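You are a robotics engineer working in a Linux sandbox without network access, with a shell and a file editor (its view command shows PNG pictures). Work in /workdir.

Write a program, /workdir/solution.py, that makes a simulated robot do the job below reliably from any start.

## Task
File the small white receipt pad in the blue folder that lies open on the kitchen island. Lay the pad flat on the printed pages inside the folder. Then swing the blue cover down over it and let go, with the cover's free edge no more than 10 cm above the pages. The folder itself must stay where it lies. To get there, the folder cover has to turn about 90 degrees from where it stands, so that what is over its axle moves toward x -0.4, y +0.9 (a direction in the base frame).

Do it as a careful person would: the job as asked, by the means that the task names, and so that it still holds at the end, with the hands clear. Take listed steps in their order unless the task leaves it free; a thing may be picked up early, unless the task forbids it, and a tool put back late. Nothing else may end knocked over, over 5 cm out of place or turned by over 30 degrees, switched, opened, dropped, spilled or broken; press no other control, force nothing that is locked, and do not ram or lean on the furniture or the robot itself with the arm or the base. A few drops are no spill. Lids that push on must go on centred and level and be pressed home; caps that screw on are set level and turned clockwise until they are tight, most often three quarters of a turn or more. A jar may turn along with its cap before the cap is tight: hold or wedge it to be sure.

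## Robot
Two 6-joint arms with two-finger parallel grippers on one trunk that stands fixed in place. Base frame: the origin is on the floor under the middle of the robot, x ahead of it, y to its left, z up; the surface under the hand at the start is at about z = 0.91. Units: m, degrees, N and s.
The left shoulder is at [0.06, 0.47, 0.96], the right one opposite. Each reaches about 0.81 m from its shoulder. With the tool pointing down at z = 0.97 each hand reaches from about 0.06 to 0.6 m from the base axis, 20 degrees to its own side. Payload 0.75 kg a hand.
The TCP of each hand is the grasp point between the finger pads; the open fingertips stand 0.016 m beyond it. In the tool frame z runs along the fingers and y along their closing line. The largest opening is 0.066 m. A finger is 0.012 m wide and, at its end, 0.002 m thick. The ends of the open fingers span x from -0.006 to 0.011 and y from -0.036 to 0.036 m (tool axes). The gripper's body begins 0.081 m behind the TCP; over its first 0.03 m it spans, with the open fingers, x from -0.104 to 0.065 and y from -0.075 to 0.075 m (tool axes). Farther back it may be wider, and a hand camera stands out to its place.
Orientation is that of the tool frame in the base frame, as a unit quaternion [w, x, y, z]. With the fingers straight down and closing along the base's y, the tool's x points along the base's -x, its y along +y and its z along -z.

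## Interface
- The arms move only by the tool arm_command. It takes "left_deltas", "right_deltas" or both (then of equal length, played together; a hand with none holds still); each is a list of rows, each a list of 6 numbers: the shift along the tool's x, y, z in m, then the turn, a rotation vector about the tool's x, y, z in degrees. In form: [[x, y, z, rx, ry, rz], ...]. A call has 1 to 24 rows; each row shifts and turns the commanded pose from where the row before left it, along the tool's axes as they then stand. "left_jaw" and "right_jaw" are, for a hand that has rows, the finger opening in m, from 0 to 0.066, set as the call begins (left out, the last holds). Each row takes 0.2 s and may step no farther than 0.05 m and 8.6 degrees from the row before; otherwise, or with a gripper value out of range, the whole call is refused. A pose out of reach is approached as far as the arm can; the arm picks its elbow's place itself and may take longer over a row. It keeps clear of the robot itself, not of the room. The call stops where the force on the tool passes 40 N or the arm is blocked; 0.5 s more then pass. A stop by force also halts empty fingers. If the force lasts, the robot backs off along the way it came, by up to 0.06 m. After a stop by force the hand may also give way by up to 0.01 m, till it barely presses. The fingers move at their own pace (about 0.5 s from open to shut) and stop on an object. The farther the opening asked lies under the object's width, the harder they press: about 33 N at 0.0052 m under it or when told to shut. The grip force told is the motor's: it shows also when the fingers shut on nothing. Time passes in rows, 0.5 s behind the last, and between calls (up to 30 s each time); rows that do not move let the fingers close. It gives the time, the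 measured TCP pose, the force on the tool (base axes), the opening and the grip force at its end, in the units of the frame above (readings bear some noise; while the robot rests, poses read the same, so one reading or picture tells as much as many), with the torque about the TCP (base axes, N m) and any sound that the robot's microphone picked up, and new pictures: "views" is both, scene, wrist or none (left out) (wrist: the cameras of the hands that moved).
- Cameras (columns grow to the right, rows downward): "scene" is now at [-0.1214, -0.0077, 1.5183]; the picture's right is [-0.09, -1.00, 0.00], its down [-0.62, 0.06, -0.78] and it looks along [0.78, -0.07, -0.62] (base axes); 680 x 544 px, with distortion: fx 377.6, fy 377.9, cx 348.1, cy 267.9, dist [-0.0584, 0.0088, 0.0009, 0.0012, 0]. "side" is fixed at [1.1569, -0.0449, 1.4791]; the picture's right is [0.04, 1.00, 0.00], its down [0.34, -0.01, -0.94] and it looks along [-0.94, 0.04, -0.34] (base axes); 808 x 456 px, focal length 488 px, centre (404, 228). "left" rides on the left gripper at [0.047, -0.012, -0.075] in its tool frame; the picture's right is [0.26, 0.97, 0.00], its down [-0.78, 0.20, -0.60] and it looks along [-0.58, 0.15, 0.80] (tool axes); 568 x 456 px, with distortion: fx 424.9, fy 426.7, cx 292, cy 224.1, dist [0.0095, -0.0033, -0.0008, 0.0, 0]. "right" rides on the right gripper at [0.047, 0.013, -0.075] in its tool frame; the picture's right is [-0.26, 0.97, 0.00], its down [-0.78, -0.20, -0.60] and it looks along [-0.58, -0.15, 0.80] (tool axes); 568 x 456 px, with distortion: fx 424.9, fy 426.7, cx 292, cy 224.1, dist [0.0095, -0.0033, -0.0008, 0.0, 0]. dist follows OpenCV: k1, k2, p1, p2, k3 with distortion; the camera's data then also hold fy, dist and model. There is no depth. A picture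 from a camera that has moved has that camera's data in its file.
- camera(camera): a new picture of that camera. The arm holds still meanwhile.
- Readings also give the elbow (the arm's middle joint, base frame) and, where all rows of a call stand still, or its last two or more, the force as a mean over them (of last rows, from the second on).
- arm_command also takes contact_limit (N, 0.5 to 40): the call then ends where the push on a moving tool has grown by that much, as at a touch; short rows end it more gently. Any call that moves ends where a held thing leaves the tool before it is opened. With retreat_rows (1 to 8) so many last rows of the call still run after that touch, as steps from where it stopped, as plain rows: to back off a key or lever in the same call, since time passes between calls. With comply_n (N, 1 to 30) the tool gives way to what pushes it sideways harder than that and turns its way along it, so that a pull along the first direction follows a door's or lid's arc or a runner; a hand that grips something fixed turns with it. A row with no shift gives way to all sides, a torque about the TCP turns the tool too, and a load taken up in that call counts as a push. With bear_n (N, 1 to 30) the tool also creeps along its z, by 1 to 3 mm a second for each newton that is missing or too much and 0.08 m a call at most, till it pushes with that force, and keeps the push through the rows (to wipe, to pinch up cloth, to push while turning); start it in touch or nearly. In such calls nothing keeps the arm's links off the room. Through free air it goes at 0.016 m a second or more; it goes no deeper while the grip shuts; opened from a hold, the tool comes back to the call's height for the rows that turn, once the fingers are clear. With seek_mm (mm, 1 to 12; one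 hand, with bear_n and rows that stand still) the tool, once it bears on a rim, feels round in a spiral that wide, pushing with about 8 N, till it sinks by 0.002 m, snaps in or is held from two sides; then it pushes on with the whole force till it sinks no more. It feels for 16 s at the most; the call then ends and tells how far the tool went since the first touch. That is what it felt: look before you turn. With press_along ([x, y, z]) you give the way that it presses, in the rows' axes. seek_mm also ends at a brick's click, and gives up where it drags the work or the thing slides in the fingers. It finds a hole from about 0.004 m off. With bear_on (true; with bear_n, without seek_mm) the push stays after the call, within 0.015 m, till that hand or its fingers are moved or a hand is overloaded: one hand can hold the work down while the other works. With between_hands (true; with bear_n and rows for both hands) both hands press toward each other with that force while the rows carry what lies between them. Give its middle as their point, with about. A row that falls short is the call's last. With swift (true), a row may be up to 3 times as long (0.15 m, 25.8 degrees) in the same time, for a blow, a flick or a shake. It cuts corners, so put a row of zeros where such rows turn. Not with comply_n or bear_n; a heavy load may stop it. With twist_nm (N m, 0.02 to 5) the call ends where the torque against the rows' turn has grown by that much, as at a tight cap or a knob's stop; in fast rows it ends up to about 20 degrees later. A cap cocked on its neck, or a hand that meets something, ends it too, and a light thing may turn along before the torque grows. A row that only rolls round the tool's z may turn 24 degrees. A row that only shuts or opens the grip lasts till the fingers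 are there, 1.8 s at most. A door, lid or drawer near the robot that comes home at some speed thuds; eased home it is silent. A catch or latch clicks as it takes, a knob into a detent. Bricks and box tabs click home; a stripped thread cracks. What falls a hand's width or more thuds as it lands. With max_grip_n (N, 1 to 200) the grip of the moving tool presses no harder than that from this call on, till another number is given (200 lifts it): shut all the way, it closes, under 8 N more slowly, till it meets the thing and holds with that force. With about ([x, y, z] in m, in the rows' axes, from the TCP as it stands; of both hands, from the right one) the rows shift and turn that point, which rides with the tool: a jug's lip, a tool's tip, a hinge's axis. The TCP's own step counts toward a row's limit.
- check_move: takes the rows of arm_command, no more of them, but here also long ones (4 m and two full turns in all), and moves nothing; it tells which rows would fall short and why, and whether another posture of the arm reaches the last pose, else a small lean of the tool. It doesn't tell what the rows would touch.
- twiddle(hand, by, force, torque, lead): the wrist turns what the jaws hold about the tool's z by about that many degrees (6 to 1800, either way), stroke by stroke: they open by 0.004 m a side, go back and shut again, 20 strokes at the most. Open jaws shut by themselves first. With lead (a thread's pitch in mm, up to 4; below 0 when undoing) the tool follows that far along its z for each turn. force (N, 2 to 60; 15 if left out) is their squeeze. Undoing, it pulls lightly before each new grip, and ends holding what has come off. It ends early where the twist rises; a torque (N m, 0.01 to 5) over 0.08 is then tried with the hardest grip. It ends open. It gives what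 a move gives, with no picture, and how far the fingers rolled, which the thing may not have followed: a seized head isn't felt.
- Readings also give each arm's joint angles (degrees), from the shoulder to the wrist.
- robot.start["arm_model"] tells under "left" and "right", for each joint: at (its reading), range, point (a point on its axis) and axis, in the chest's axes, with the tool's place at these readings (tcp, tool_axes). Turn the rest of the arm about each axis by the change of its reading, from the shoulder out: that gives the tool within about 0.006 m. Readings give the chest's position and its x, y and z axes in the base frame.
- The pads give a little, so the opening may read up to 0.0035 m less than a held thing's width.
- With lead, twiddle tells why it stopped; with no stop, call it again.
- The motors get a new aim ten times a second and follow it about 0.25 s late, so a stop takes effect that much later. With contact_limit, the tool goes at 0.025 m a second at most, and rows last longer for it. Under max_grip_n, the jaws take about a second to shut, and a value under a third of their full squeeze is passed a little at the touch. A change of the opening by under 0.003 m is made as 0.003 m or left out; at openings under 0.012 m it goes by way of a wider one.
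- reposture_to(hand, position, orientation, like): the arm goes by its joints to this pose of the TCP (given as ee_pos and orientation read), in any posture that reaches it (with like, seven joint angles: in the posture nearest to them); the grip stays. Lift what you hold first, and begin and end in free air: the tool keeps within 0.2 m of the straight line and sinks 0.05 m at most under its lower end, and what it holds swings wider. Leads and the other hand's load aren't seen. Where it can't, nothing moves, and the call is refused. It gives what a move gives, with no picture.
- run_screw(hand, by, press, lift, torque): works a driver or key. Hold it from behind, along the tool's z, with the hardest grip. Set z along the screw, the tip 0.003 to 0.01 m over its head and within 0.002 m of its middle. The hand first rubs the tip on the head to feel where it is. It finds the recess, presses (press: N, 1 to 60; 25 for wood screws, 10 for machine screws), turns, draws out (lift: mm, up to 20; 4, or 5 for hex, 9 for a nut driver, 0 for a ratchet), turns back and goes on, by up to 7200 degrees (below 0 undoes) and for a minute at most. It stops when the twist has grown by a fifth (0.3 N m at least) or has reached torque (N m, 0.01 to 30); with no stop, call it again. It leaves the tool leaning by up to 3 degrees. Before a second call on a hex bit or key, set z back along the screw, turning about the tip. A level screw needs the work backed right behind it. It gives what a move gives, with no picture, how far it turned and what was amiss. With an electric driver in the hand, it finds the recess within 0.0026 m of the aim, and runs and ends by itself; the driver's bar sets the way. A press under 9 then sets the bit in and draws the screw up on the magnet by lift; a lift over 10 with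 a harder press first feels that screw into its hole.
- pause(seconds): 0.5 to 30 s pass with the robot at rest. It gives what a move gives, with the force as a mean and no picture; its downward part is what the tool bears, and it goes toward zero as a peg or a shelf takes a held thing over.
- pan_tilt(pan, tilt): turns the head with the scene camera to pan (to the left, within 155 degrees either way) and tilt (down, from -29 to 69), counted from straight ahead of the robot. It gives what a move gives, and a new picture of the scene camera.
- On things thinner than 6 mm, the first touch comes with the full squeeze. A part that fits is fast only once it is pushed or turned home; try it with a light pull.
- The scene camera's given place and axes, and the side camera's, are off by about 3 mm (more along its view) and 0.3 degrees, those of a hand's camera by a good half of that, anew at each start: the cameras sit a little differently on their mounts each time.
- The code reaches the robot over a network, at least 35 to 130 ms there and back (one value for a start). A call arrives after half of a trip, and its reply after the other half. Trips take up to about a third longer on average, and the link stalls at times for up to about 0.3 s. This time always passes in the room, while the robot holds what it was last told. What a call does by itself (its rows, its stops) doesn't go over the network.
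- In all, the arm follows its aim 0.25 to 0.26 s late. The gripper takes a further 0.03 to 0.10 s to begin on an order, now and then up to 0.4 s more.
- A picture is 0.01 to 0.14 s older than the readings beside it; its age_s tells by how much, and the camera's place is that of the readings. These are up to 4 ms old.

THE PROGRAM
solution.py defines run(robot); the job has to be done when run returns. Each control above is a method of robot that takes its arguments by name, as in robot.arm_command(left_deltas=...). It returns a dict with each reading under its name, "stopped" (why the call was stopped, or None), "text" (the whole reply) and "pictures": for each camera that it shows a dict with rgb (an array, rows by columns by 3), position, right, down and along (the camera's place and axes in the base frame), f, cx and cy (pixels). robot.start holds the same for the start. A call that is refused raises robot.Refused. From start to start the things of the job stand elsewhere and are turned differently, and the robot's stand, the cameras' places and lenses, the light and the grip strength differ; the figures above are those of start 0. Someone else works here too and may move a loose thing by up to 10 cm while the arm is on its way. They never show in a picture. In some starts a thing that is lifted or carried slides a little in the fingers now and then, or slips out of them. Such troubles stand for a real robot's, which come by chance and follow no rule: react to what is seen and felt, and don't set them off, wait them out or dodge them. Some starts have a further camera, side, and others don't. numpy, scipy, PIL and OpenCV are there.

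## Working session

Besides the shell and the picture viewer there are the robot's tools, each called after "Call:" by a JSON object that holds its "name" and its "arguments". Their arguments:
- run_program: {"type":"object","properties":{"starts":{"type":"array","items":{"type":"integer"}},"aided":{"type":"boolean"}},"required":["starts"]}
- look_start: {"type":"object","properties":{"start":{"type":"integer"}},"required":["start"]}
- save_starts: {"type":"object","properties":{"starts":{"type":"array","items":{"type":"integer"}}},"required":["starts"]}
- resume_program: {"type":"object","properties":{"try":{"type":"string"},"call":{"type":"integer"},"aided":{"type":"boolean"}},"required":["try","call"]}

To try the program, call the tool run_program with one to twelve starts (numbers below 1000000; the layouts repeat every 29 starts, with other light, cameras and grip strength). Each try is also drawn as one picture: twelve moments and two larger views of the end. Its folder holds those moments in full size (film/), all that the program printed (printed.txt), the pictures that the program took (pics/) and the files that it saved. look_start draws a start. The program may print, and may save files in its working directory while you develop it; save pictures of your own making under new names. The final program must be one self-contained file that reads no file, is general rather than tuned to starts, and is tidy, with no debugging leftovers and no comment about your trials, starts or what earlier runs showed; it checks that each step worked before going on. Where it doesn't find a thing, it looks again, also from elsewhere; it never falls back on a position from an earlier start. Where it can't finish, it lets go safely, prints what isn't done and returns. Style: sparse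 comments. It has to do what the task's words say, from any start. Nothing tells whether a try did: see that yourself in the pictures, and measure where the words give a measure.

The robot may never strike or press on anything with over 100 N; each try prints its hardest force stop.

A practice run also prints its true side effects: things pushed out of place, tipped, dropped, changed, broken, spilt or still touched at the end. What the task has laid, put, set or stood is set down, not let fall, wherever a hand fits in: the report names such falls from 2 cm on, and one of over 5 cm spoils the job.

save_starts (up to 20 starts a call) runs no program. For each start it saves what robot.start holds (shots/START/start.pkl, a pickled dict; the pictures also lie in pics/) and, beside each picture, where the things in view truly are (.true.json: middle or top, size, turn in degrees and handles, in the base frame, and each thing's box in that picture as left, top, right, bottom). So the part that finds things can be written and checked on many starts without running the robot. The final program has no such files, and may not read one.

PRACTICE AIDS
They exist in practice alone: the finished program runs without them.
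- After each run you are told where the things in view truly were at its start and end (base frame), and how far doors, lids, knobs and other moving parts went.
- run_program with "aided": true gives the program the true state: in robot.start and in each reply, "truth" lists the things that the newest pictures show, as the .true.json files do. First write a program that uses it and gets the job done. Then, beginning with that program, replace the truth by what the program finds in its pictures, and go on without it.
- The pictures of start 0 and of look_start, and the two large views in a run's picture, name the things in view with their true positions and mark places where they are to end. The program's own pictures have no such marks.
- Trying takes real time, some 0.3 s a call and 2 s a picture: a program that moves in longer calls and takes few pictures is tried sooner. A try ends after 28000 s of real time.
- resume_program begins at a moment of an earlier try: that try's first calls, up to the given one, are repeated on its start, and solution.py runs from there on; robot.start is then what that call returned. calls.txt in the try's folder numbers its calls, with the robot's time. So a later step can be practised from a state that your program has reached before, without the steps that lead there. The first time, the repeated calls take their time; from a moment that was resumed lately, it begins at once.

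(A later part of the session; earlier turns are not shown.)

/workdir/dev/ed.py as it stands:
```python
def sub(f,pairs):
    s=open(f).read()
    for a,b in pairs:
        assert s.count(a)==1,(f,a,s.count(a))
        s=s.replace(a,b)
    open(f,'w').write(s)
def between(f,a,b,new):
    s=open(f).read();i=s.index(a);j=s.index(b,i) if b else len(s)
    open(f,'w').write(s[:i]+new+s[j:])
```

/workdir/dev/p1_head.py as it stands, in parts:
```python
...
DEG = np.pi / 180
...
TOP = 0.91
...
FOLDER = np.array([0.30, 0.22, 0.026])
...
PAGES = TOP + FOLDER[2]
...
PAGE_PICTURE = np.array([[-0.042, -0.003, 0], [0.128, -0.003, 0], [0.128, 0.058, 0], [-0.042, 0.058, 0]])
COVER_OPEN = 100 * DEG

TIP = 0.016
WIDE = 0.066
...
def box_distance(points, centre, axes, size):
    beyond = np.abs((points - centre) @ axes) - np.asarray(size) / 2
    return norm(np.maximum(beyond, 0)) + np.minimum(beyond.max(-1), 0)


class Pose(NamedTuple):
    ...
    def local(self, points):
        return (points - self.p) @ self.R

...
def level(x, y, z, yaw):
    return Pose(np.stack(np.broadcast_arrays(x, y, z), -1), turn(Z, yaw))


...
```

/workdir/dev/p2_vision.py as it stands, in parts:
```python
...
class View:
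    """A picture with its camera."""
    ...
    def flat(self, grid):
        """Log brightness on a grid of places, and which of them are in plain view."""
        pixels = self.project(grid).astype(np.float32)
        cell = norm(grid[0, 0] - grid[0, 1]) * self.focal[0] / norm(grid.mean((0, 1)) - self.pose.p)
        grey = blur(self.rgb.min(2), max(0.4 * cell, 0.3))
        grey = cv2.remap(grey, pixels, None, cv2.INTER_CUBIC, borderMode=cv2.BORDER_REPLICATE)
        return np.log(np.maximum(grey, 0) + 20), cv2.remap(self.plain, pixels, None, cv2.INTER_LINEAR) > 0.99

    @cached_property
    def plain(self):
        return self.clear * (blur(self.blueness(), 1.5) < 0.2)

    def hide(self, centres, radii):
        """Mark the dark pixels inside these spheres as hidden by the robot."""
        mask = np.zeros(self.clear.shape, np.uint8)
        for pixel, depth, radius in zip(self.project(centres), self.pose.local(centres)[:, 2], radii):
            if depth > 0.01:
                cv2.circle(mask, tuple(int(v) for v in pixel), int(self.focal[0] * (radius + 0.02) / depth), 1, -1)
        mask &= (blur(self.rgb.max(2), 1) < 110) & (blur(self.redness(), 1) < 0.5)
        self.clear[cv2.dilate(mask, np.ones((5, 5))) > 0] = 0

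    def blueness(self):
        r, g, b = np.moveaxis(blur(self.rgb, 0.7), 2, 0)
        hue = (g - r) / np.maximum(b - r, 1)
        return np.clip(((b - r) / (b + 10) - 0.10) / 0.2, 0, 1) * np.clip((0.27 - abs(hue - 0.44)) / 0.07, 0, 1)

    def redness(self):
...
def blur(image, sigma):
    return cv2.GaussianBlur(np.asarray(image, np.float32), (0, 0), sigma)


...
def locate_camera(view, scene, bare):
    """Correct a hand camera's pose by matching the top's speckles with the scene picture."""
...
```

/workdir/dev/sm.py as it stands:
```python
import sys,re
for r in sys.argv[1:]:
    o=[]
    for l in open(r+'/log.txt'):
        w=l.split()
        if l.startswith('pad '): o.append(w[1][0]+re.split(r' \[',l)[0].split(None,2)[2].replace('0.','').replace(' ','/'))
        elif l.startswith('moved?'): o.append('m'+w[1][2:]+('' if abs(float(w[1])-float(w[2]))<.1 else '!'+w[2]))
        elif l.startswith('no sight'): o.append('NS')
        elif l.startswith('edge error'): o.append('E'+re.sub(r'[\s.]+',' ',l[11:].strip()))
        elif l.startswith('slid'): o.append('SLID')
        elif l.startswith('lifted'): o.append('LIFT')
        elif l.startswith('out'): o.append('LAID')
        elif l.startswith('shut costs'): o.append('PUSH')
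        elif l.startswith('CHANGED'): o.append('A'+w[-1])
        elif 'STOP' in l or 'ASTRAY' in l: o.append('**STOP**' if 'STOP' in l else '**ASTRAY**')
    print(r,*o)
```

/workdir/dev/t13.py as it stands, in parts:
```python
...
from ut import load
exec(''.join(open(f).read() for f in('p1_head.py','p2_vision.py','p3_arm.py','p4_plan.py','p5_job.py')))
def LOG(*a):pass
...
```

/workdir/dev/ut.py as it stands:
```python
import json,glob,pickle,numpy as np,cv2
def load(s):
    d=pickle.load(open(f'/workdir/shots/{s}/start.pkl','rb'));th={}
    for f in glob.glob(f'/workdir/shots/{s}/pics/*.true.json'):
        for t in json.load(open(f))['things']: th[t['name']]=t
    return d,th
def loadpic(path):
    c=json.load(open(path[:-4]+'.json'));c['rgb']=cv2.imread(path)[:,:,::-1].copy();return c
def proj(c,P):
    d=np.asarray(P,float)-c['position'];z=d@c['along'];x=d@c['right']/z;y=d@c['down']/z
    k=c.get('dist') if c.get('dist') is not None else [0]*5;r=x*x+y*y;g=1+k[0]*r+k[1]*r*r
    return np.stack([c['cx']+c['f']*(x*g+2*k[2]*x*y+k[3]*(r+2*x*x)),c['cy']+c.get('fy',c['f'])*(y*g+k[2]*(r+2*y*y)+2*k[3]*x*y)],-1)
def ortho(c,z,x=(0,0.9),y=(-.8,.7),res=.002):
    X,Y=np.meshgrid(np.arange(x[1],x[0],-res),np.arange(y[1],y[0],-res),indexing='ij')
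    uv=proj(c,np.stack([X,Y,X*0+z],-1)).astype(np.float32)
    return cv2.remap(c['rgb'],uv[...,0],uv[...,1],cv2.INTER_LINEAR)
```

Call:
{"name": "run_program", "arguments": {"starts": [384,301,583,590,599,602,605,606]}}

```text
start 384: the program ran to its end; ended at 323 s after 158 calls; force stops 0; side effects: none; picture: runs/037_start384/film.png
truly, at the start (base frame, m): receipt pad middle [0.549, -0.232, 0.914], turned -126.0 degrees; blue folder middle [0.589, 0.176, 0.923], turned 2.0 degrees; folder cover middle [0.405, 0.17, 1.092], turned to 100.0 degrees (shut 0.0, open 170.0)
truly, at the end (base frame, m): receipt pad middle [0.59, 0.163, 0.94], turned 163.0 degrees; blue folder middle [0.589, 0.176, 0.923], turned 2.0 degrees; folder cover middle [0.588, 0.176, 0.957], turned to 6.9 degrees (shut 0.0, open 170.0)
truly, parts that move: folder cover turns from 0 (shut) to 170 (open) degrees: 100 at the start, 6.9 to 100 on the way, 6.9 at the end; island tool top drawer slides from 0 (shut) to 368 (open) mm: 0 at the start, 0 to 0 on the way, 0 at the end; island pill drawer slides from 0 (shut) to 368 (open) mm: 0 at the start, 0 to 0 on the way, 0 at the end; Monday lid turns from 0 (shut) to 125 (open) degrees: -0 at the start, -0 to -0 on the way, -0 at the end; Tuesday lid turns from 0 (shut) to 125 (open) degrees: -0 at the start, -0 to -0 on the way, -0 at the end; Wednesday lid turns from 0 (shut) to 125 (open) degrees: -0 at the start, -0 to -0 on the way, -0 at the end; Thursday lid turns from 0 (shut) to 125 (open) degrees: -0 at the start, -0 to -0 on the way, -0 at the end; island preserves drawer slides from 0 (shut) to 368 (open) mm: 0 at the start, 0 to 0 on the way, 0 at the end
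Done: the pad is filed, and the free edge of the cover is 4 cm above the pages.

start 301: the program ran to its end; ended at 195 s after 111 calls; force stops 0; side effects: none; picture: runs/037_start301/film.png
truly, at the start (base frame, m): receipt pad middle [0.586, -0.263, 0.914], turned -98.0 degrees; blue folder middle [0.521, 0.005, 0.923], turned -92.0 degrees; folder cover middle [0.526, 0.189, 1.092], turned to 100.0 degrees (shut 0.0, open 170.0)
truly, at the end (base frame, m): receipt pad middle [0.535, 0.0, 0.94], turned -86.0 degrees; blue folder middle [0.521, 0.005, 0.923], turned -91.0 degrees; folder cover middle [0.521, 0.007, 0.96], turned to 8.0 degrees (shut 0.0, open 170.0)
truly, parts that move: folder cover turns from 0 (shut) to 170 (open) degrees: 100 at the start, 8 to 100 on the way, 8 at the end; island pill drawer slides from 0 (shut) to 368 (open) mm: 0 at the start, 0 to 0 on the way, 0 at the end; Sunday lid turns from 0 (shut) to 125 (open) degrees: -0 at the start, -0 to -0 on the way, -0 at the end; Saturday lid turns from 0 (shut) to 125 (open) degrees: -0 at the start, -0 to -0 on the way, -0 at the end; Friday lid turns from 0 (shut) to 125 (open) degrees: -0 at the start, -0 to -0 on the way, -0 at the end; Thursday lid turns from 0 (shut) to 125 (open) degrees: -0 at the start, -0 to -0 on the way, -0 at the end; Wednesday lid turns from 0 (shut) to 125 (open) degrees: -0 at the start, -0 to -0 on the way, -0 at the end; Tuesday lid turns from 0 (shut) to 125 (open) degrees: -0 at the start, -0 to -0 on the way, -0 at the end
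Done: the pad is filed, and the free edge of the cover is 5 cm above the pages.

start 583: the program ran to its end; ended at 192 s after 103 calls; force stops 0; side effects: none; picture: runs/037_start583/film.png
truly, at the start (base frame, m): receipt pad middle [0.363, -0.34, 0.914], turned 10.0 degrees; blue folder middle [0.429, 0.03, 0.923], turned -90.0 degrees; folder cover middle [0.428, 0.214, 1.092], turned to 100.0 degrees (shut 0.0, open 170.0); blood orange half middle [0.62, 0.527, 0.939], turned -90.0 degrees; chestnut middle [0.618, -0.473, 0.924], turned -90.0 degrees; hickory nut middle [0.617, -0.428, 0.924], turned -90.0 degrees; orange half middle [0.62, 0.613, 0.941], turned -90.0 degrees; nut dish middle [0.64, -0.45, 0.922], turned -90.0 degrees; walnut middle [0.663, -0.472, 0.929], turned -90.0 degrees; black walnut middle [0.662, -0.427, 0.931], turned -90.0 degrees; dish cloth middle [0.653, 0.348, 0.913], its own corners [[0.564, 0.441, 0.913], [0.559, 0.264, 0.913], [0.736, 0.257, 0.913], [0.742, 0.434, 0.913]], 100% lying open; maple board middle [0.665, 0.57, 0.917], turned -90.0 degrees
truly, at the end (base frame, m): receipt pad middle [0.446, 0.044, 0.94], turned 44.0 degrees; blue folder middle [0.429, 0.03, 0.923], turned -90.0 degrees; folder cover middle [0.429, 0.032, 0.96], turned to 8.0 degrees (shut 0.0, open 170.0); blood orange half middle [0.62, 0.527, 0.939], turned -90.0 degrees; hickory nut middle [0.617, -0.428, 0.924], turned -90.0 degrees; chestnut middle [0.618, -0.473, 0.924], turned -90.0 degrees; orange half middle [0.62, 0.613, 0.941], turned -90.0 degrees; nut dish middle [0.64, -0.45, 0.922], turned -90.0 degrees; walnut middle [0.663, -0.472, 0.929], turned -90.0 degrees; black walnut middle [0.662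, -0.427, 0.931], turned -90.0 degrees; dish cloth middle [0.653, 0.348, 0.913], its own corners [[0.564, 0.441, 0.913], [0.559, 0.264, 0.913], [0.736, 0.257, 0.913], [0.742, 0.434, 0.913]], 100% lying open; maple board middle [0.665, 0.57, 0.917], turned -90.0 degrees
truly, parts that move: folder cover turns from 0 (shut) to 170 (open) degrees: 100 at the start, 8 to 100 on the way, 8 at the end; island tool top drawer slides from 0 (shut) to 368 (open) mm: 0 at the start, 0 to 0 on the way, 0 at the end; island pill drawer slides from 0 (shut) to 368 (open) mm: 0 at the start, 0 to 0 on the way, 0 at the end; Sunday lid turns from 0 (shut) to 125 (open) degrees: -0 at the start, -0 to -0 on the way, -0 at the end; Saturday lid turns from 0 (shut) to 125 (open) degrees: -0 at the start, -0 to -0 on the way, -0 at the end; Friday lid turns from 0 (shut) to 125 (open) degrees: -0 at the start, -0 to -0 on the way, -0 at the end; Thursday lid turns from 0 (shut) to 125 (open) degrees: -0 at the start, -0 to -0 on the way, -0 at the end; Wednesday lid turns from 0 (shut) to 125 (open) degrees: -0 at the start, -0 to -0 on the way, -0 at the end
Done: the pad is filed, and the free edge of the cover is 4 cm above the pages.

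start 590: the program ran to its end; ended at 189 s after 103 calls; force stops 0; side effects: none; picture: runs/037_start590/film.png
truly, at the start (base frame, m): receipt pad middle [0.39, -0.267, 0.914], turned 76.0 degrees; blue folder middle [0.412, 0.076, 0.923], turned 80.0 degrees; folder cover middle [0.38, -0.105, 1.092], turned to 100.0 degrees (shut 0.0, open 170.0); chestnut middle [0.618, -0.374, 0.924], turned -90.0 degrees; hickory nut middle [0.617, -0.329, 0.924], turned -90.0 degrees; Monday lid middle [0.611, 0.307, 0.934], turned to -0.0 degrees (shut 0.0, open 125.0); island preserves drawer middle [0.468, 0.442, 0.771], slid to 0.0 (shut 0.0, open 0.368); island tool top drawer middle [0.468, -0.528, 0.771], slid to 0.0 (shut 0.0, open 0.368); Tuesday lid middle [0.611, 0.281, 0.934], turned to -0.0 degrees (shut 0.0, open 125.0); nut dish middle [0.64, -0.351, 0.922], turned -90.0 degrees; dish cloth middle [0.653, 0.548, 0.913], its own corners [[0.564, 0.641, 0.913], [0.559, 0.464, 0.913], [0.736, 0.457, 0.913], [0.742, 0.634, 0.913]], 100% lying open; walnut middle [0.663, -0.373, 0.929], turned -90.0 degrees; Wednesday lid middle [0.611, 0.255, 0.934], turned to -0.0 degrees (shut 0.0, open 125.0); black walnut middle [0.662, -0.328, 0.931], turned -90.0 degrees
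truly, at the end (base frame, m): receipt pad middle [0.429, 0.067, 0.94], turned 75.0 degrees; blue folder middle [0.412, 0.076, 0.923], turned 80.0 degrees; folder cover middle [0.412, 0.075, 0.956], turned to 6.4 degrees (shut 0.0, open 170.0); chestnut middle [0.618, -0.374, 0.924], turned -90.0 degrees; hickory nut middle [0.617, -0.329, 0.924], turned -90.0 degrees; Monday lid middle [0.611, 0.307, 0.934], turned to -0.0 degrees (shut 0.0, open 125.0); island preserves drawer middle [0.468, 0.442, 0.771], slid to 0.0 (shut 0.0, open 0.368); island tool top drawer middle [0.468, -0.528, 0.771], slid to 0.0 (shut 0.0, open 0.368); Tuesday lid middle [0.611, 0.281, 0.934], turned to -0.0 degrees (shut 0.0, open 125.0); nut dish middle [0.64, -0.351, 0.922], turned -90.0 degrees; dish cloth middle [0.653, 0.548, 0.913], its own corners [[0.564, 0.641, 0.913], [0.559, 0.464, 0.913], [0.736, 0.457, 0.913], [0.742, 0.634, 0.913]], 100% lying open; walnut middle [0.663, -0.373, 0.929], turned -90.0 degrees; Wednesday lid middle [0.611, 0.255, 0.934], turned to -0.0 degrees (shut 0.0, open 125.0); black walnut middle [0.662, -0.328, 0.931], turned -90.0 degrees
truly, parts that move: folder cover turns from 0 (shut) to 170 (open) degrees: 100 at the start, 6.4 to 100 on the way, 6.4 at the end; Monday lid turns from 0 (shut) to 125 (open) degrees: -0 at the start, -0 to -0 on the way, -0 at the end; island preserves drawer slides from 0 (shut) to 368 (open) mm: 0 at the start, 0 to 0 on the way, 0 at the end; island tool top drawer slides from 0 (shut) to 368 (open) mm: 0 at the start, 0 to 0 on the way, 0 at the end; Tuesday lid turns from 0 (shut) to 125 (open) degrees: -0 at the start, -0 to -0 on the way, -0 at the end; Wednesday lid turns from 0 (shut) to 125 (open)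 degrees: -0 at the start, -0 to -0 on the way, -0 at the end; island pill drawer slides from 0 (shut) to 368 (open) mm: 0 at the start, 0 to 0 on the way, 0 at the end; island tool second drawer slides from 0 (shut) to 368 (open) mm: 0 at the start, 0 to 0 on the way, 0 at the end
Done: the pad is filed, and the free edge of the cover is 3 cm above the pages.

start 599: the program ran to its end; ended at 200 s after 109 calls; force stops 0; side effects: none; picture: runs/037_start599/film.png
truly, at the start (base frame, m): receipt pad middle [0.513, -0.261, 0.914], turned -86.0 degrees; blue folder middle [0.462, 0.165, 0.923], turned -89.0 degrees; folder cover middle [0.458, 0.349, 1.092], turned to 100.0 degrees (shut 0.0, open 170.0); chestnut middle [0.668, -0.423, 0.924], turned -90.0 degrees; hickory nut middle [0.667, -0.378, 0.924], turned -90.0 degrees; blood orange half middle [0.67, 0.577, 0.939], turned -90.0 degrees
truly, at the end (base frame, m): receipt pad middle [0.463, 0.159, 0.94], turned -48.0 degrees; blue folder middle [0.462, 0.165, 0.923], turned -89.0 degrees; folder cover middle [0.462, 0.167, 0.965], turned to 9.8 degrees (shut 0.0, open 170.0); chestnut middle [0.668, -0.423, 0.924], turned -90.0 degrees; hickory nut middle [0.667, -0.378, 0.924], turned -90.0 degrees; blood orange half middle [0.67, 0.577, 0.939], turned -90.0 degrees
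truly, parts that move: folder cover turns from 0 (shut) to 170 (open) degrees: 100 at the start, 9.8 to 100 on the way, 9.8 at the end; island tool top drawer slides from 0 (shut) to 368 (open) mm: 0 at the start, 0 to 0 on the way, 0 at the end; island pill drawer slides from 0 (shut) to 368 (open) mm: 0 at the start, 0 to 0 on the way, 0 at the end; Sunday lid turns from 0 (shut) to 125 (open) degrees: -0 at the start, -0 to -0 on the way, -0 at the end; Saturday lid turns from 0 (shut) to 125 (open) degrees: -0 at the start, -0 to -0 on the way, -0 at the end; nutcracker lever turns from 0 (shut) to 80 (open) degrees: -0 at the start, -0 to -0 on the way, -0 at the end; Friday lid turns from 0 (shut) to 125 (open) degrees: -0 at the start, -0 to -0 on the way, -0 at the end; Thursday lid turns from 0 (shut) to 125 (open) degrees: -0 at the start, -0 to -0 on the way, -0 at the end
Done: the pad is filed, and the free edge of the cover is 5 cm above the pages.

start 602: the program ran to its end; ended at 219 s after 113 calls; force stops 0; side effects: none; picture: runs/037_start602/film.png
truly, at the start (base frame, m): receipt pad middle [0.565, -0.253, 0.914], turned -119.0 degrees; blue folder middle [0.52, 0.077, 0.923], turned -99.0 degrees; folder cover middle [0.547, 0.259, 1.092], turned to 100.0 degrees (shut 0.0, open 170.0)
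truly, at the end (base frame, m): receipt pad middle [0.516, 0.082, 0.94], turned -89.0 degrees; blue folder middle [0.518, 0.076, 0.923], turned -98.0 degrees; folder cover middle [0.518, 0.077, 0.957], turned to 6.8 degrees (shut 0.0, open 170.0)
truly, parts that move: folder cover turns from 0 (shut) to 170 (open) degrees: 100 at the start, 6.8 to 100.1 on the way, 6.8 at the end; island tool top drawer slides from 0 (shut) to 368 (open) mm: 0 at the start, 0 to 0 on the way, 0 at the end; island pill drawer slides from 0 (shut) to 368 (open) mm: 0 at the start, 0 to 0 on the way, 0 at the end; Sunday lid turns from 0 (shut) to 125 (open) degrees: -0 at the start, -0 to -0 on the way, -0 at the end; Saturday lid turns from 0 (shut) to 125 (open) degrees: -0 at the start, -0 to -0 on the way, -0 at the end; Friday lid turns from 0 (shut) to 125 (open) degrees: -0 at the start, -0 to -0 on the way, -0 at the end; Thursday lid turns from 0 (shut) to 125 (open) degrees: -0 at the start, -0 to -0 on the way, -0 at the end; Wednesday lid turns from 0 (shut) to 125 (open) degrees: -0 at the start, -0 to -0 on the way, -0 at the end
Done: the pad is filed, and the free edge of the cover is 2 cm above the pages.

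start 605: the program ran to its end; ended at 201 s after 111 calls; force stops 0; side effects: none; picture: runs/037_start605/film.png
truly, at the start (base frame, m): receipt pad middle [0.534, -0.222, 0.914], turned 74.0 degrees; blue folder middle [0.448, 0.043, 0.923], turned -105.0 degrees; folder cover middle [0.496, 0.22, 1.092], turned to 100.0 degrees (shut 0.0, open 170.0); blood orange half middle [0.67, 0.527, 0.939], turned -90.0 degrees; hickory nut middle [0.667, -0.428, 0.924], turned -90.0 degrees; chestnut middle [0.668, -0.473, 0.924], turned -90.0 degrees
truly, at the end (base frame, m): receipt pad middle [0.474, 0.05, 0.94], turned 97.0 degrees; blue folder middle [0.448, 0.043, 0.923], turned -105.0 degrees; folder cover middle [0.448, 0.045, 0.961], turned to 8.2 degrees (shut 0.0, open 170.0); blood orange half middle [0.67, 0.527, 0.939], turned -90.0 degrees; chestnut middle [0.668, -0.473, 0.924], turned -90.0 degrees; hickory nut middle [0.667, -0.428, 0.924], turned -90.0 degrees
truly, parts that move: folder cover turns from 0 (shut) to 170 (open) degrees: 100 at the start, 8.2 to 100 on the way, 8.2 at the end; island tool top drawer slides from 0 (shut) to 368 (open) mm: 0 at the start, 0 to 0 on the way, 0 at the end; island pill drawer slides from 0 (shut) to 368 (open) mm: 0 at the start, 0 to 0 on the way, 0 at the end; Sunday lid turns from 0 (shut) to 125 (open) degrees: -0 at the start, -0 to -0 on the way, -0 at the end; Saturday lid turns from 0 (shut) to 125 (open) degrees: -0 at the start, -0 to -0 on the way, -0 at the end; Friday lid turns from 0 (shut) to 125 (open) degrees: -0 at the start, -0 to -0 on the way, -0 at the end; Thursday lid turns from 0 (shut) to 125 (open) degrees: -0 at the start, -0 to -0 on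 the way, -0 at the end; Wednesday lid turns from 0 (shut) to 125 (open) degrees: -0 at the start, -0 to -0 on the way, -0 at the end
Done: the pad is filed, and the free edge of the cover is 5 cm above the pages.

start 606: the program ran to its end; ended at 196 s after 104 calls; force stops 0; side effects: none; picture: runs/037_start606/film.png
truly, at the start (base frame, m): receipt pad middle [0.41, -0.235, 0.914], turned -83.0 degrees; blue folder middle [0.396, 0.088, 0.923], turned -1.0 degrees; folder cover middle [0.212, 0.091, 1.092], turned to 100.0 degrees (shut 0.0, open 170.0); chestnut middle [0.618, -0.423, 0.924], turned -90.0 degrees; hickory nut middle [0.617, -0.378, 0.924], turned -90.0 degrees; blood orange half middle [0.62, 0.577, 0.939], turned -90.0 degrees; nut dish middle [0.64, -0.4, 0.922], turned -90.0 degrees; walnut middle [0.663, -0.422, 0.929], turned -90.0 degrees; orange half middle [0.62, 0.663, 0.941], turned -90.0 degrees; dish cloth middle [0.653, 0.398, 0.913], its own corners [[0.564, 0.491, 0.913], [0.559, 0.314, 0.913], [0.736, 0.307, 0.913], [0.742, 0.484, 0.913]], 100% lying open; black walnut middle [0.662, -0.377, 0.931], turned -90.0 degrees; Monday lid middle [0.611, 0.258, 0.934], turned to -0.0 degrees (shut 0.0, open 125.0)
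truly, at the end (base frame, m): receipt pad middle [0.396, 0.105, 0.94], turned 14.0 degrees; blue folder middle [0.396, 0.088, 0.923], turned -1.0 degrees; folder cover middle [0.394, 0.088, 0.96], turned to 8.0 degrees (shut 0.0, open 170.0); chestnut middle [0.618, -0.423, 0.924], turned -90.0 degrees; blood orange half middle [0.62, 0.577, 0.939], turned -90.0 degrees; hickory nut middle [0.617, -0.378, 0.924], turned -90.0 degrees; nut dish middle [0.64, -0.4, 0.922], turned -90.0 degrees; walnut middle [0.663, -0.422, 0.929], turned -90.0 degrees; orange half middle [0.62, 0.663, 0.941], turned -90.0 degrees; dish cloth middle [0.653, 0.398, 0.913], its own corners [[0.564, 0.491, 0.913], [0.559, 0.314, 0.913], [0.736, 0.307, 0.913], [0.742, 0.484, 0.913]], 100% lying open; black walnut middle [0.662, -0.377, 0.931], turned -90.0 degrees; Monday lid middle [0.611, 0.258, 0.934], turned to -0.0 degrees (shut 0.0, open 125.0)
truly, parts that move: folder cover turns from 0 (shut) to 170 (open) degrees: 100 at the start, 8 to 100 on the way, 8 at the end; Monday lid turns from 0 (shut) to 125 (open) degrees: -0 at the start, -0 to -0 on the way, -0 at the end; island tool top drawer slides from 0 (shut) to 368 (open) mm: 0 at the start, 0 to 0 on the way, 0 at the end; island pill drawer slides from 0 (shut) to 368 (open) mm: 0 at the start, 0 to 0 on the way, 0 at the end; Sunday lid turns from 0 (shut) to 125 (open) degrees: -0 at the start, -0 to -0 on the way, -0 at the end; Saturday lid turns from 0 (shut) to 125 (open) degrees: -0 at the start, -0 to -0 on the way, -0 at the end; Friday lid turns from 0 (shut) to 125 (open) degrees: -0 at the start, -0 to -0 on the way, -0 at the end; Thursday lid turns from 0 (shut) to 125 (open) degrees: -0 at the start,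 -0 to -0 on the way, -0 at the end
Done: the pad is filed, and the free edge of the cover is 4 cm above the pages.
```

```bash
cd /workdir/runs; python3 ../dev/sm.py 037_*
```

```text
037_start301 E[3 ] E[-4 3 ] s68 h63 m50 SLID s62 h70 m57 SLID s57 h59 NS m61 LIFT LAID s25/70 NS h18/72 PUSH PUSH A8.42
037_start384 E[2 ] E[3 ] s69 h71 m49 SLID s62 h67 m44 SLID s45 h70 s57 m42 SLID s52 h69 m45 SLID s60 h58 m65 LIFT LAID s15/11 NS h12/75 s15/11 h12/75 PUSH A6.53
037_start583 E[5 ] E[4 ] s73 h65 m53 SLID s73 h66 m55 SLID s74 NS h55 m77 LIFT LAID s26/67 h14/76 PUSH A7.97
037_start590 E[1 ] E[2 ] s80 h74 m52 SLID s70 h71 m52 SLID s65 h60 m70 LIFT LAID s21/79 NS h15/83 PUSH A5.21
037_start599 E[3 ] E[-4 4 ] s70 h71 m56 SLID s65 h62 m54 SLID s60 h54 m63 LIFT LAID s23/69 NS h13/79 NS h12/71 PUSH PUSH A9.42
037_start602 NS NS E[] NS E[5 ] NS E[2 ] s57 h72 m31 SLID s41 NS h55 s57 m28 SLID s37 NS h61 s55 NS m55 LIFT LAID s16/56 NS h12/74 PUSH NS NS PUSH A3.70
037_start605 E[4 ] E[-1 4 ] s63 h74 m43 SLID s68 h74 m40 SLID s66 h58 NS m61 LIFT LAID s39/58 NS h14/29 NS h16/75 NS h18/79 PUSH PUSH A8.47
037_start606 E[4 ] E[2 ] s76 h72 m71!0.00 s75 h69 m57 SLID s63 h53 m67 LIFT LAID s30/17 NS h11/78 s31/17 NS h13/78 PUSH PUSH A21.64 A7.83
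```

```bash
cd /workdir/runs; grep "sight\|edge" 037_start602/log.txt | cut -c1-110; ls 037_start602/pics | grep png | tr '\n' ' '; python3 - <<'E'
import glob
from PIL import Image
f=sorted(glob.glob('037_start602/pics/*.png'))
sc=[x for x in f if 'scene' in x][0];r=[x for x in f if 'right' in x][1:4]
im=Image.new('RGB',(1248,1000));im.paste(Image.open(sc),(0,0))
for k,p in zip(r,[(680,0),(0,544),(680,544)]):im.paste(Image.open(k),p)
im.save('/tmp/m.png')
E
```

```text
folder [518.   74.3 936. ] -99.82 100.32 edge [423.  -25.7 910. ] 0.00
no sight
no sight
edge error []
no sight
edge error [5.]
no sight
edge error [2.]
sight right [13.3  5.1  2.2] [-2.3  2.8 -1.1]
no sight
no sight
no sight
no sight
no sight
no sight
000_left.png 000_right.png 000_scene.png 000_side.png 001_scene.png 002_scene.png 003_scene.png 005_right.png 009_right.png 014_right.png 018_right.png 019_scene.png 023_right.png 029_scene.png 042_scene.png 047_right.png 048_scene.png 054_scene.png 063_scene.png 068_right.png 069_scene.png 075_right.png 080_scene.png 084_right.png 088_scene.png 109_scene.png 114_left.png 118_scene.png 120_left.png 123_left.png 127_scene.png 130_scene.png 132_scene.png 134_scene.png 
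```

View /tmp/m.png

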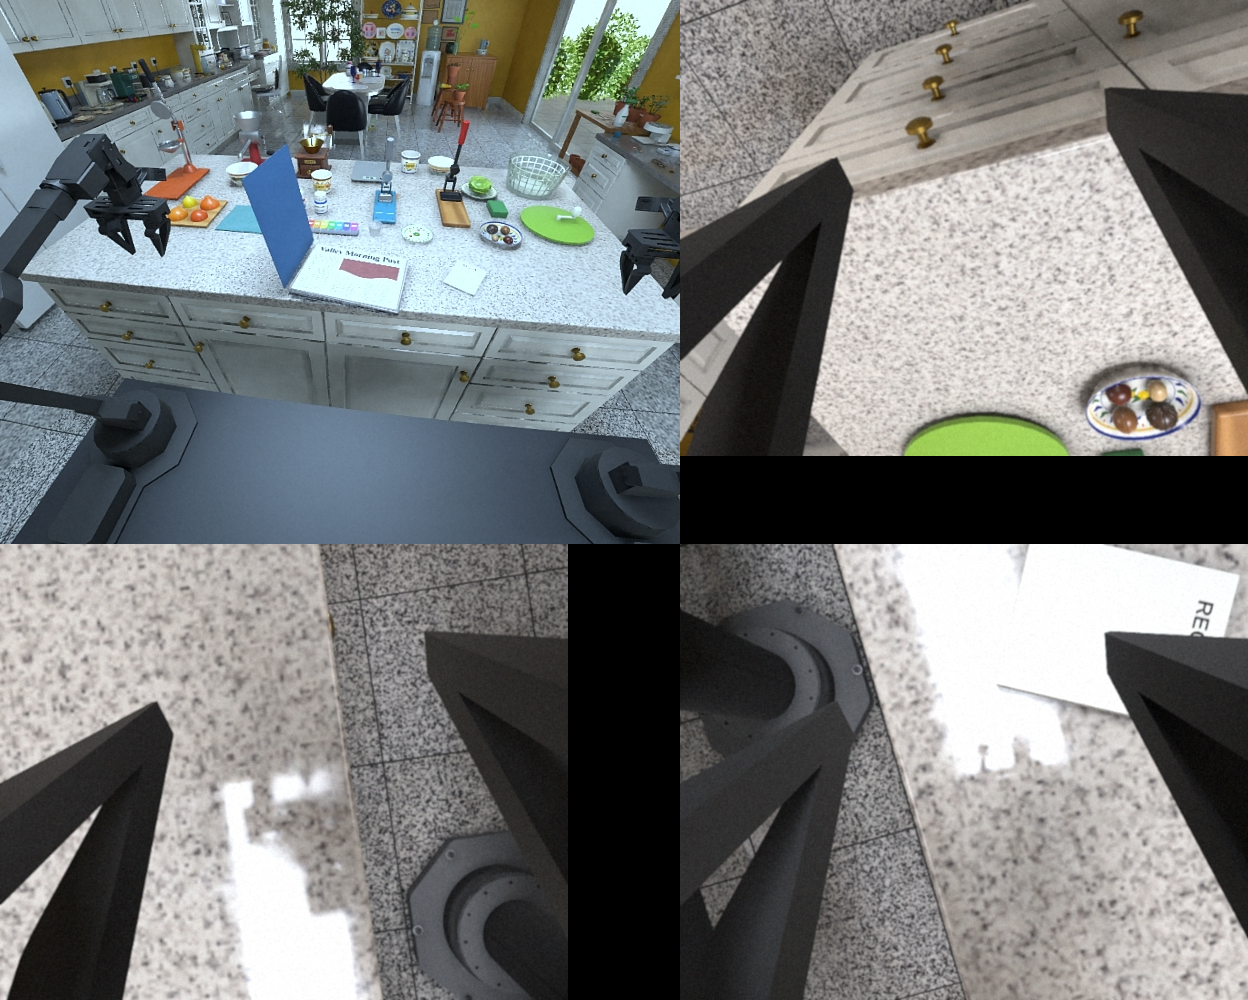

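```bash
cd /workdir/dev; cat > t26.py <<'E'
from t13 import *
import json,glob,re
from PIL import Image
def pic(f):
    d=json.load(open(f[:-4]+'.json'));d['rgb']=np.array(Image.open(f).convert('RGB'));return View(d)
def case(r):
    l=open(r+'/log.txt').readline();v=[float(x) for x in re.findall(r'-?\d+\.?\d*',l)]
    folder=level(v[0]/1e3,v[1]/1e3,PAGES,v[3]*DEG);edge=level(v[5]/1e3,v[6]/1e3,TOP,v[8]*DEG)
    sc=pic(r+'/pics/000_scene.png');sc.clear[cv2.dilate((blur(sc.rgb.max(2),2)<70).astype(np.uint8),np.ones((5,5)))>0]=0
    bare=lambda P:(edge.local(P)[...,0]>.03)&(box_distance(P,*folder,FOLDER+Z)>.03)
    views=[]
    for f in sorted(glob.glob(r+'/pics/*_right.png')+glob.glob(r+'/pics/*_left.png')):
        if '/000_' in f:continue
        w=pic(f);w.clear[cv2.dilate((blur(w.rgb.max(2),3)<80).astype(np.uint8),np.ones((9,9)))>0]=0;w.name=os.path.basename(f)[:5];views.append(w)
    return sc,bare,views
if __name__=='__main__':
    sc,bare,views=case(sys.argv[1]);_m=match_speckles
    def match_speckles(mine,usable,ref,reach):
        p=_m(mine,usable,ref,reach);u=cv2.erode(usable.astype(np.uint8),np.ones((33,33)))[14+reach:-14-reach:12,14+reach:-14-reach:12].sum();print(' r%d %d/%d'%(reach,len(p),u),end='');return p
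    for w in views:
        P=w.pose;print(w.name,end='');print(' ',locate_camera(w,sc,bare),end=' || no blue mask:');w.pose=P
        k=sc.plain;sc.plain=sc.clear;print(' ',locate_camera(w,sc,bare));sc.plain=k
E
python3 t26.py ../runs/037_start602
```

```text
005_r  False || no blue mask:  True
009_r  False || no blue mask:  True
014_r  False || no blue mask:  True
018_r  False || no blue mask:  True
023_r  True || no blue mask:  True
047_r  False || no blue mask:  True
068_r  False || no blue mask:  True
075_r  False || no blue mask:  False
084_r  False || no blue mask:  False
114_l  True || no blue mask:  True
120_l  False || no blue mask:  True
123_l  False || no blue mask:  True
```

```bash
cd /workdir/dev; cat > t27.py <<'E'
from t13 import *
import glob,re
from PIL import Image
seen={}
for f in glob.glob('../runs/*/pics/000_scene.png')+glob.glob('../shots/*/pics/*scene.png'):
    seen[int(re.search(r'(\d+)/pics',f).group(1))]=f
print(len(seen))
for cam in('scene','right'):
  o=[]
  for s,f in sorted(seen.items()):
    a=blur(np.array(Image.open(f.replace('scene',cam)).convert('RGB')),.7).reshape(-1,3)
    m=a[(a.min(1)>.7*a.max(1))&(a.max(1)>130)&(a.max(1)<245)];w=np.median(m/m[:,1:2],0);o.append((w[2]/w[0],w[0],w[2],len(m)/len(a),s))
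  o=np.array(sorted(o));print(cam,'pcts',np.percentile(o[:,:4],[0,10,50,90,100],axis=0).T);print(o[:3],o[-5:])
E
python3 t27.py; grep -n "blueness\|redness\|\.rgb" p[1-5]*.py; cat ut.py | head -20; head -30 t2.py
```

```text
113
scene pcts [[0.742 0.805 0.866 0.94  1.219]
 [0.881 1.023 1.06  1.109 1.153]
 [0.841 0.879 0.923 0.964 1.074]
 [0.263 0.314 0.38  0.443 0.495]]
[[  0.742   1.153   0.856   0.354  16.   ]
 [  0.762   1.104   0.841   0.409  22.   ]
 [  0.763   1.135   0.866   0.399 590.   ]] [[  0.966   0.994   0.96    0.397  29.   ]
 [  0.968   1.042   1.009   0.356  21.   ]
 [  0.971   1.016   0.986   0.288 317.   ]
 [  1.013   0.982   0.994   0.437  17.   ]
 [  1.219   0.881   1.074   0.411 602.   ]]
right pcts [[0.717 0.798 0.873 0.931 1.043]
 [0.985 1.029 1.061 1.117 1.189]
 [0.85  0.88  0.925 0.97  1.028]
 [0.098 0.478 0.612 0.654 0.677]]
[[  0.717   1.189   0.852   0.568  20.   ]
 [  0.742   1.146   0.85    0.415 326.   ]
 [  0.748   1.174   0.879   0.631 121.   ]] [[  0.97    0.997   0.967   0.648  25.   ]
 [  0.989   0.985   0.974   0.64  311.   ]
 [  0.996   1.003   0.999   0.527  17.   ]
 [  1.014   1.      1.015   0.635 317.   ]
 [  1.043   0.986   1.028   0.629   6.   ]]
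p2_vision.py:7:        self.rgb = np.asarray(picture['rgb'], np.float32)
p2_vision.py:13:        self.clear = np.ones(self.rgb.shape[:2], np.float32)
p2_vision.py:30:        grey = blur(self.rgb.min(2), max(0.4 * cell, 0.3))
p2_vision.py:36:        return self.clear * (blur(self.blueness(), 1.5) < 0.2)
p2_vision.py:44:        mask &= (blur(self.rgb.max(2), 1) < 110) & (blur(self.redness(), 1) < 0.5)
p2_vision.py:47:    def blueness(self):
p2_vision.py:48:        r, g, b = np.moveaxis(blur(self.rgb, 0.7), 2, 0)
p2_vision.py:52:    def redness(self):
p2_vision.py:53:        r, g, b = np.moveaxis(blur(self.rgb, 0.7), 2, 0)
p2_vision.py:84:        blue = view.blueness()
p2_vision.py:87:        self.red = np.cumsum((1.3 * view.redness() - 0.3) * (1 - blue) * view.clear, 1)
p5_job.py:120:        LOG('pad', 'scene' if view.rgb.shape[1] > 600 else 'hand', *fits, pad.p * 1000, pad.yaw / DEG)  #DEV
import json,glob,pickle,numpy as np,cv2
def load(s):
    d=pickle.load(open(f'/workdir/shots/{s}/start.pkl','rb'));th={}
    for f in glob.glob(f'/workdir/shots/{s}/pics/*.true.json'):
        for t in json.load(open(f))['things']: th[t['name']]=t
    return d,th
def loadpic(path):
    c=json.load(open(path[:-4]+'.json'));c['rgb']=cv2.imread(path)[:,:,::-1].copy();return c
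def proj(c,P):
    d=np.asarray(P,float)-c['position'];z=d@c['along'];x=d@c['right']/z;y=d@c['down']/z
    k=c.get('dist') if c.get('dist') is not None else [0]*5;r=x*x+y*y;g=1+k[0]*r+k[1]*r*r
    return np.stack([c['cx']+c['f']*(x*g+2*k[2]*x*y+k[3]*(r+2*x*x)),c['cy']+c.get('fy',c['f'])*(y*g+k[2]*(r+2*y*y)+2*k[3]*x*y)],-1)
def ortho(c,z,x=(0,0.9),y=(-.8,.7),res=.002):
    X,Y=np.meshgrid(np.arange(x[1],x[0],-res),np.arange(y[1],y[0],-res),indexing='ij')
    uv=proj(c,np.stack([X,Y,X*0+z],-1)).astype(np.float32)
    return cv2.remap(c['rgb'],uv[...,0],uv[...,1],cv2.INTER_LINEAR)
from ut import *
from scipy.optimize import least_squares
from scipy.spatial.transform import Rotation as Rot
np.set_printoptions(precision=1,suppress=True)
for s in range(40):
    d,th=load(s);out=[]
    for h in('left','right'):
        c=d['pictures'][h];T=json.load(open(f'/workdir/shots/{s}/pics/000_{h}.true.json'))['things']
        P=[];U=[]
        for t in T:
            b=t.get('box')
            if b and 'size' in t and t['size'][0]<.1 and b[0]>1 and b[1]>1 and b[2]<566 and b[3]<454:P.append(t['centre']);U.append([(b[0]+b[2])/2,(b[1]+b[3])/2])
        if len(P)<3:continue
        tcp=np.array(d[h+'_ee_pos'])
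        def f(x):
            R=Rot.from_rotvec(x).as_matrix();cc=dict(c)
            for k in('right','down','along'):cc[k]=R@c[k]
            cc['position']=tcp+R@(c['position']-tcp)
            return (proj(cc,np.array(P))-U).ravel()
        r=least_squares(f,np.zeros(3));out.append((h,np.degrees(r.x),round(float(np.abs(r.fun).mean()),1)))
    if out:print(s,*out)
```

```bash
cd /workdir/dev; python3 - <<'E'
from ed import *
sub('p2_vision.py',[("""    def blueness(self):
        r, g, b = np.moveaxis(blur(self.rgb, 0.7), 2, 0)
""","""    @cached_property
    def colours(self):
        \"\"\"Red, green and blue without the camera's cast, judged by the pale parts of the picture.\"\"\"
        rgb = blur(self.rgb, 0.7)
        pale = rgb[(rgb.min(2) > 0.6 * rgb.max(2)) & (rgb.max(2) > 130) & (rgb.max(2) < 245)]
        cast = np.median(pale / pale[:, 1:2], 0) / STONE_TINT if len(pale) else np.ones(3)
        return np.moveaxis(np.minimum(rgb * cast.max() / cast, 255), 2, 0)

    def blueness(self):
        r, g, b = self.colours
"""),("        r, g, b = np.moveaxis(blur(self.rgb, 0.7), 2, 0)\n","        r, g, b = self.colours\n")])
sub('p1_head.py',[("COVER_OPEN = 100 * DEG\n","COVER_OPEN = 100 * DEG\nSTONE_TINT = np.array([1.06, 1.0, 0.92])\n")])
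E
python3 t26.py ../runs/037_start602 | cut -c1-13 | tr '\n' ' '; cat > t28.py <<'E'
from t13 import *
import glob
from PIL import Image
def cast(f):
    rgb=blur(np.array(Image.open(f).convert('RGB'))[::2,::2],.5);p=rgb[(rgb.min(2)>.6*rgb.max(2))&(rgb.max(2)>130)&(rgb.max(2)<245)];w=np.median(p/p[:,1:2],0);return w[2]/w[0]
o=[]
for r in sorted(glob.glob('../runs/03[257]_*')):
  for cam in('scene','right','left'):
    F=sorted(glob.glob(r+'/pics/*_%s.png'%cam));c=np.array([cast(f) for f in F]);o+=[(round(x/c[0],2),f[8:]) for x,f in zip(c,F)]
o.sort();print(len(o),o[:3],o[-6:])
E
python3 t28.py
```

```text
005_r  True | 009_r  True | 014_r  True | 018_r  True | 023_r  True | 047_r  True | 068_r  True | 075_r  False  084_r  False  114_l  True | 120_l  True | 123_l  True | 879 [(np.float32(0.91), '035_start296/pics/085_right.png'), (np.float32(0.92), '035_start291/pics/085_right.png'), (np.float32(0.94), '037_start384/pics/138_left.png')] [(np.float32(1.05), '037_start384/pics/171_left.png'), (np.float32(1.05), '037_start590/pics/110_left.png'), (np.float32(1.05), '037_start606/pics/071_right.png'), (np.float32(1.05), '037_start606/pics/104_left.png'), (np.float32(1.06), '035_start311/pics/104_right.png'), (np.float32(1.07), '032_start169/pics/112_left.png')]
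```

Call:
{"name": "save_starts", "arguments": {"starts": [2000,2001,2002,2003,2004,2005,2006,2007,2008,2009,2010,2011,2012,2013,2014,2015,2016,2017,2018,602]}}

```text
shots/2000: start.pkl, pics/000_scene.true.json, pics/000_right.true.json, pics/000_left.true.json, pics/000_side.true.json
shots/2001: start.pkl, pics/000_scene.true.json, pics/000_right.true.json, pics/000_left.true.json, pics/000_side.true.json
shots/2002: start.pkl, pics/000_scene.true.json, pics/000_right.true.json, pics/000_left.true.json, pics/000_side.true.json
shots/2003: start.pkl, pics/000_scene.true.json, pics/000_right.true.json, pics/000_left.true.json, pics/000_side.true.json
shots/2004: start.pkl, pics/000_scene.true.json, pics/000_right.true.json, pics/000_left.true.json, pics/000_side.true.json
shots/2005: start.pkl, pics/000_scene.true.json, pics/000_right.true.json, pics/000_left.true.json, pics/000_side.true.json
shots/2006: start.pkl, pics/000_scene.true.json, pics/000_right.true.json, pics/000_left.true.json, pics/000_side.true.json
shots/2007: start.pkl, pics/000_scene.true.json, pics/000_right.true.json, pics/000_left.true.json, pics/000_side.true.json
shots/2008: start.pkl, pics/000_scene.true.json, pics/000_right.true.json, pics/000_left.true.json, pics/000_side.true.json
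shots/2009: start.pkl, pics/000_scene.true.json, pics/000_right.true.json, pics/000_left.true.json, pics/000_side.true.json
shots/2010: start.pkl, pics/000_scene.true.json, pics/000_right.true.json, pics/000_left.true.json, pics/000_side.true.json
shots/2011: start.pkl, pics/000_scene.true.json, pics/000_right.true.json, pics/000_left.true.json, pics/000_side.true.json
shots/2012: start.pkl, pics/000_scene.true.json, pics/000_right.true.json, pics/000_left.true.json, pics/000_side.true.json
shots/2013: start.pkl, pics/000_scene.true.json, pics/000_right.true.json, pics/000_left.true.json, pics/000_side.true.json
shots/2014: start.pkl, pics/000_scene.true.json, pics/000_right.true.json, pics/000_left.true.json, pics/000_side.true.json
shots/2015: start.pkl, pics/000_scene.true.json, pics/000_right.true.json, pics/000_left.true.json, pics/000_side.true.json
shots/2016: start.pkl, pics/000_scene.true.json, pics/000_right.true.json, pics/000_left.true.json, pics/000_side.true.json
shots/2017: start.pkl, pics/000_scene.true.json, pics/000_right.true.json, pics/000_left.true.json, pics/000_side.true.json
shots/2018: start.pkl, pics/000_scene.true.json, pics/000_right.true.json, pics/000_left.true.json, pics/000_side.true.json
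shots/602: start.pkl, pics/000_scene.true.json, pics/000_right.true.json, pics/000_left.true.json, pics/000_side.true.json
```

Call:
{"name": "save_starts", "arguments": {"starts": [2019,2020,2021,2022,2023,2024,2025,2026,2027,2028,2029,2030,2031,2032,2033,2034,2035,2036,2037,2038]}}

```text
shots/2019: start.pkl, pics/000_scene.true.json, pics/000_right.true.json, pics/000_left.true.json, pics/000_side.true.json
shots/2020: start.pkl, pics/000_scene.true.json, pics/000_right.true.json, pics/000_left.true.json, pics/000_side.true.json
shots/2021: start.pkl, pics/000_scene.true.json, pics/000_right.true.json, pics/000_left.true.json, pics/000_side.true.json
shots/2022: start.pkl, pics/000_scene.true.json, pics/000_right.true.json, pics/000_left.true.json, pics/000_side.true.json
shots/2023: start.pkl, pics/000_scene.true.json, pics/000_right.true.json, pics/000_left.true.json, pics/000_side.true.json
shots/2024: start.pkl, pics/000_scene.true.json, pics/000_right.true.json, pics/000_left.true.json, pics/000_side.true.json
shots/2025: start.pkl, pics/000_scene.true.json, pics/000_right.true.json, pics/000_left.true.json, pics/000_side.true.json
shots/2026: start.pkl, pics/000_scene.true.json, pics/000_right.true.json, pics/000_left.true.json, pics/000_side.true.json
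shots/2027: start.pkl, pics/000_scene.true.json, pics/000_right.true.json, pics/000_left.true.json, pics/000_side.true.json
shots/2028: start.pkl, pics/000_scene.true.json, pics/000_right.true.json, pics/000_left.true.json, pics/000_side.true.json
shots/2029: start.pkl, pics/000_scene.true.json, pics/000_right.true.json, pics/000_left.true.json, pics/000_side.true.json
shots/2030: start.pkl, pics/000_scene.true.json, pics/000_right.true.json, pics/000_left.true.json, pics/000_side.true.json
shots/2031: start.pkl, pics/000_scene.true.json, pics/000_right.true.json, pics/000_left.true.json, pics/000_side.true.json
shots/2032: start.pkl, pics/000_scene.true.json, pics/000_right.true.json, pics/000_left.true.json, pics/000_side.true.json
shots/2033: start.pkl, pics/000_scene.true.json, pics/000_right.true.json, pics/000_left.true.json, pics/000_side.true.json
shots/2034: start.pkl, pics/000_scene.true.json, pics/000_right.true.json, pics/000_left.true.json, pics/000_side.true.json
shots/2035: start.pkl, pics/000_scene.true.json, pics/000_right.true.json, pics/000_left.true.json, pics/000_side.true.json
shots/2036: start.pkl, pics/000_scene.true.json, pics/000_right.true.json, pics/000_left.true.json, pics/000_side.true.json
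shots/2037: start.pkl, pics/000_scene.true.json, pics/000_right.true.json, pics/000_left.true.json, pics/000_side.true.json
shots/2038: start.pkl, pics/000_scene.true.json, pics/000_right.true.json, pics/000_left.true.json, pics/000_side.true.json
```

Call:
{"name": "save_starts", "arguments": {"starts": [2039,2040,2041,2042,2043,2044,2045,2046,2047,2048,2049,2050,2051,2052,2053,2054,2055,2056,2057,2058]}}

```text
shots/2039: start.pkl, pics/000_scene.true.json, pics/000_right.true.json, pics/000_left.true.json, pics/000_side.true.json
shots/2040: start.pkl, pics/000_scene.true.json, pics/000_right.true.json, pics/000_left.true.json, pics/000_side.true.json
shots/2041: start.pkl, pics/000_scene.true.json, pics/000_right.true.json, pics/000_left.true.json, pics/000_side.true.json
shots/2042: start.pkl, pics/000_scene.true.json, pics/000_right.true.json, pics/000_left.true.json, pics/000_side.true.json
shots/2043: start.pkl, pics/000_scene.true.json, pics/000_right.true.json, pics/000_left.true.json, pics/000_side.true.json
shots/2044: start.pkl, pics/000_scene.true.json, pics/000_right.true.json, pics/000_left.true.json, pics/000_side.true.json
shots/2045: start.pkl, pics/000_scene.true.json, pics/000_right.true.json, pics/000_left.true.json, pics/000_side.true.json
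shots/2046: start.pkl, pics/000_scene.true.json, pics/000_right.true.json, pics/000_left.true.json, pics/000_side.true.json
shots/2047: start.pkl, pics/000_scene.true.json, pics/000_right.true.json, pics/000_left.true.json, pics/000_side.true.json
shots/2048: start.pkl, pics/000_scene.true.json, pics/000_right.true.json, pics/000_left.true.json, pics/000_side.true.json
shots/2049: start.pkl, pics/000_scene.true.json, pics/000_right.true.json, pics/000_left.true.json, pics/000_side.true.json
shots/2050: start.pkl, pics/000_scene.true.json, pics/000_right.true.json, pics/000_left.true.json, pics/000_side.true.json
shots/2051: start.pkl, pics/000_scene.true.json, pics/000_right.true.json, pics/000_left.true.json, pics/000_side.true.json
shots/2052: start.pkl, pics/000_scene.true.json, pics/000_right.true.json, pics/000_left.true.json, pics/000_side.true.json
shots/2053: start.pkl, pics/000_scene.true.json, pics/000_right.true.json, pics/000_left.true.json, pics/000_side.true.json
shots/2054: start.pkl, pics/000_scene.true.json, pics/000_right.true.json, pics/000_left.true.json, pics/000_side.true.json
shots/2055: start.pkl, pics/000_scene.true.json, pics/000_right.true.json, pics/000_left.true.json, pics/000_side.true.json
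shots/2056: start.pkl, pics/000_scene.true.json, pics/000_right.true.json, pics/000_left.true.json, pics/000_side.true.json
shots/2057: start.pkl, pics/000_scene.true.json, pics/000_right.true.json, pics/000_left.true.json, pics/000_side.true.json
shots/2058: start.pkl, pics/000_scene.true.json, pics/000_right.true.json, pics/000_left.true.json, pics/000_side.true.json
```

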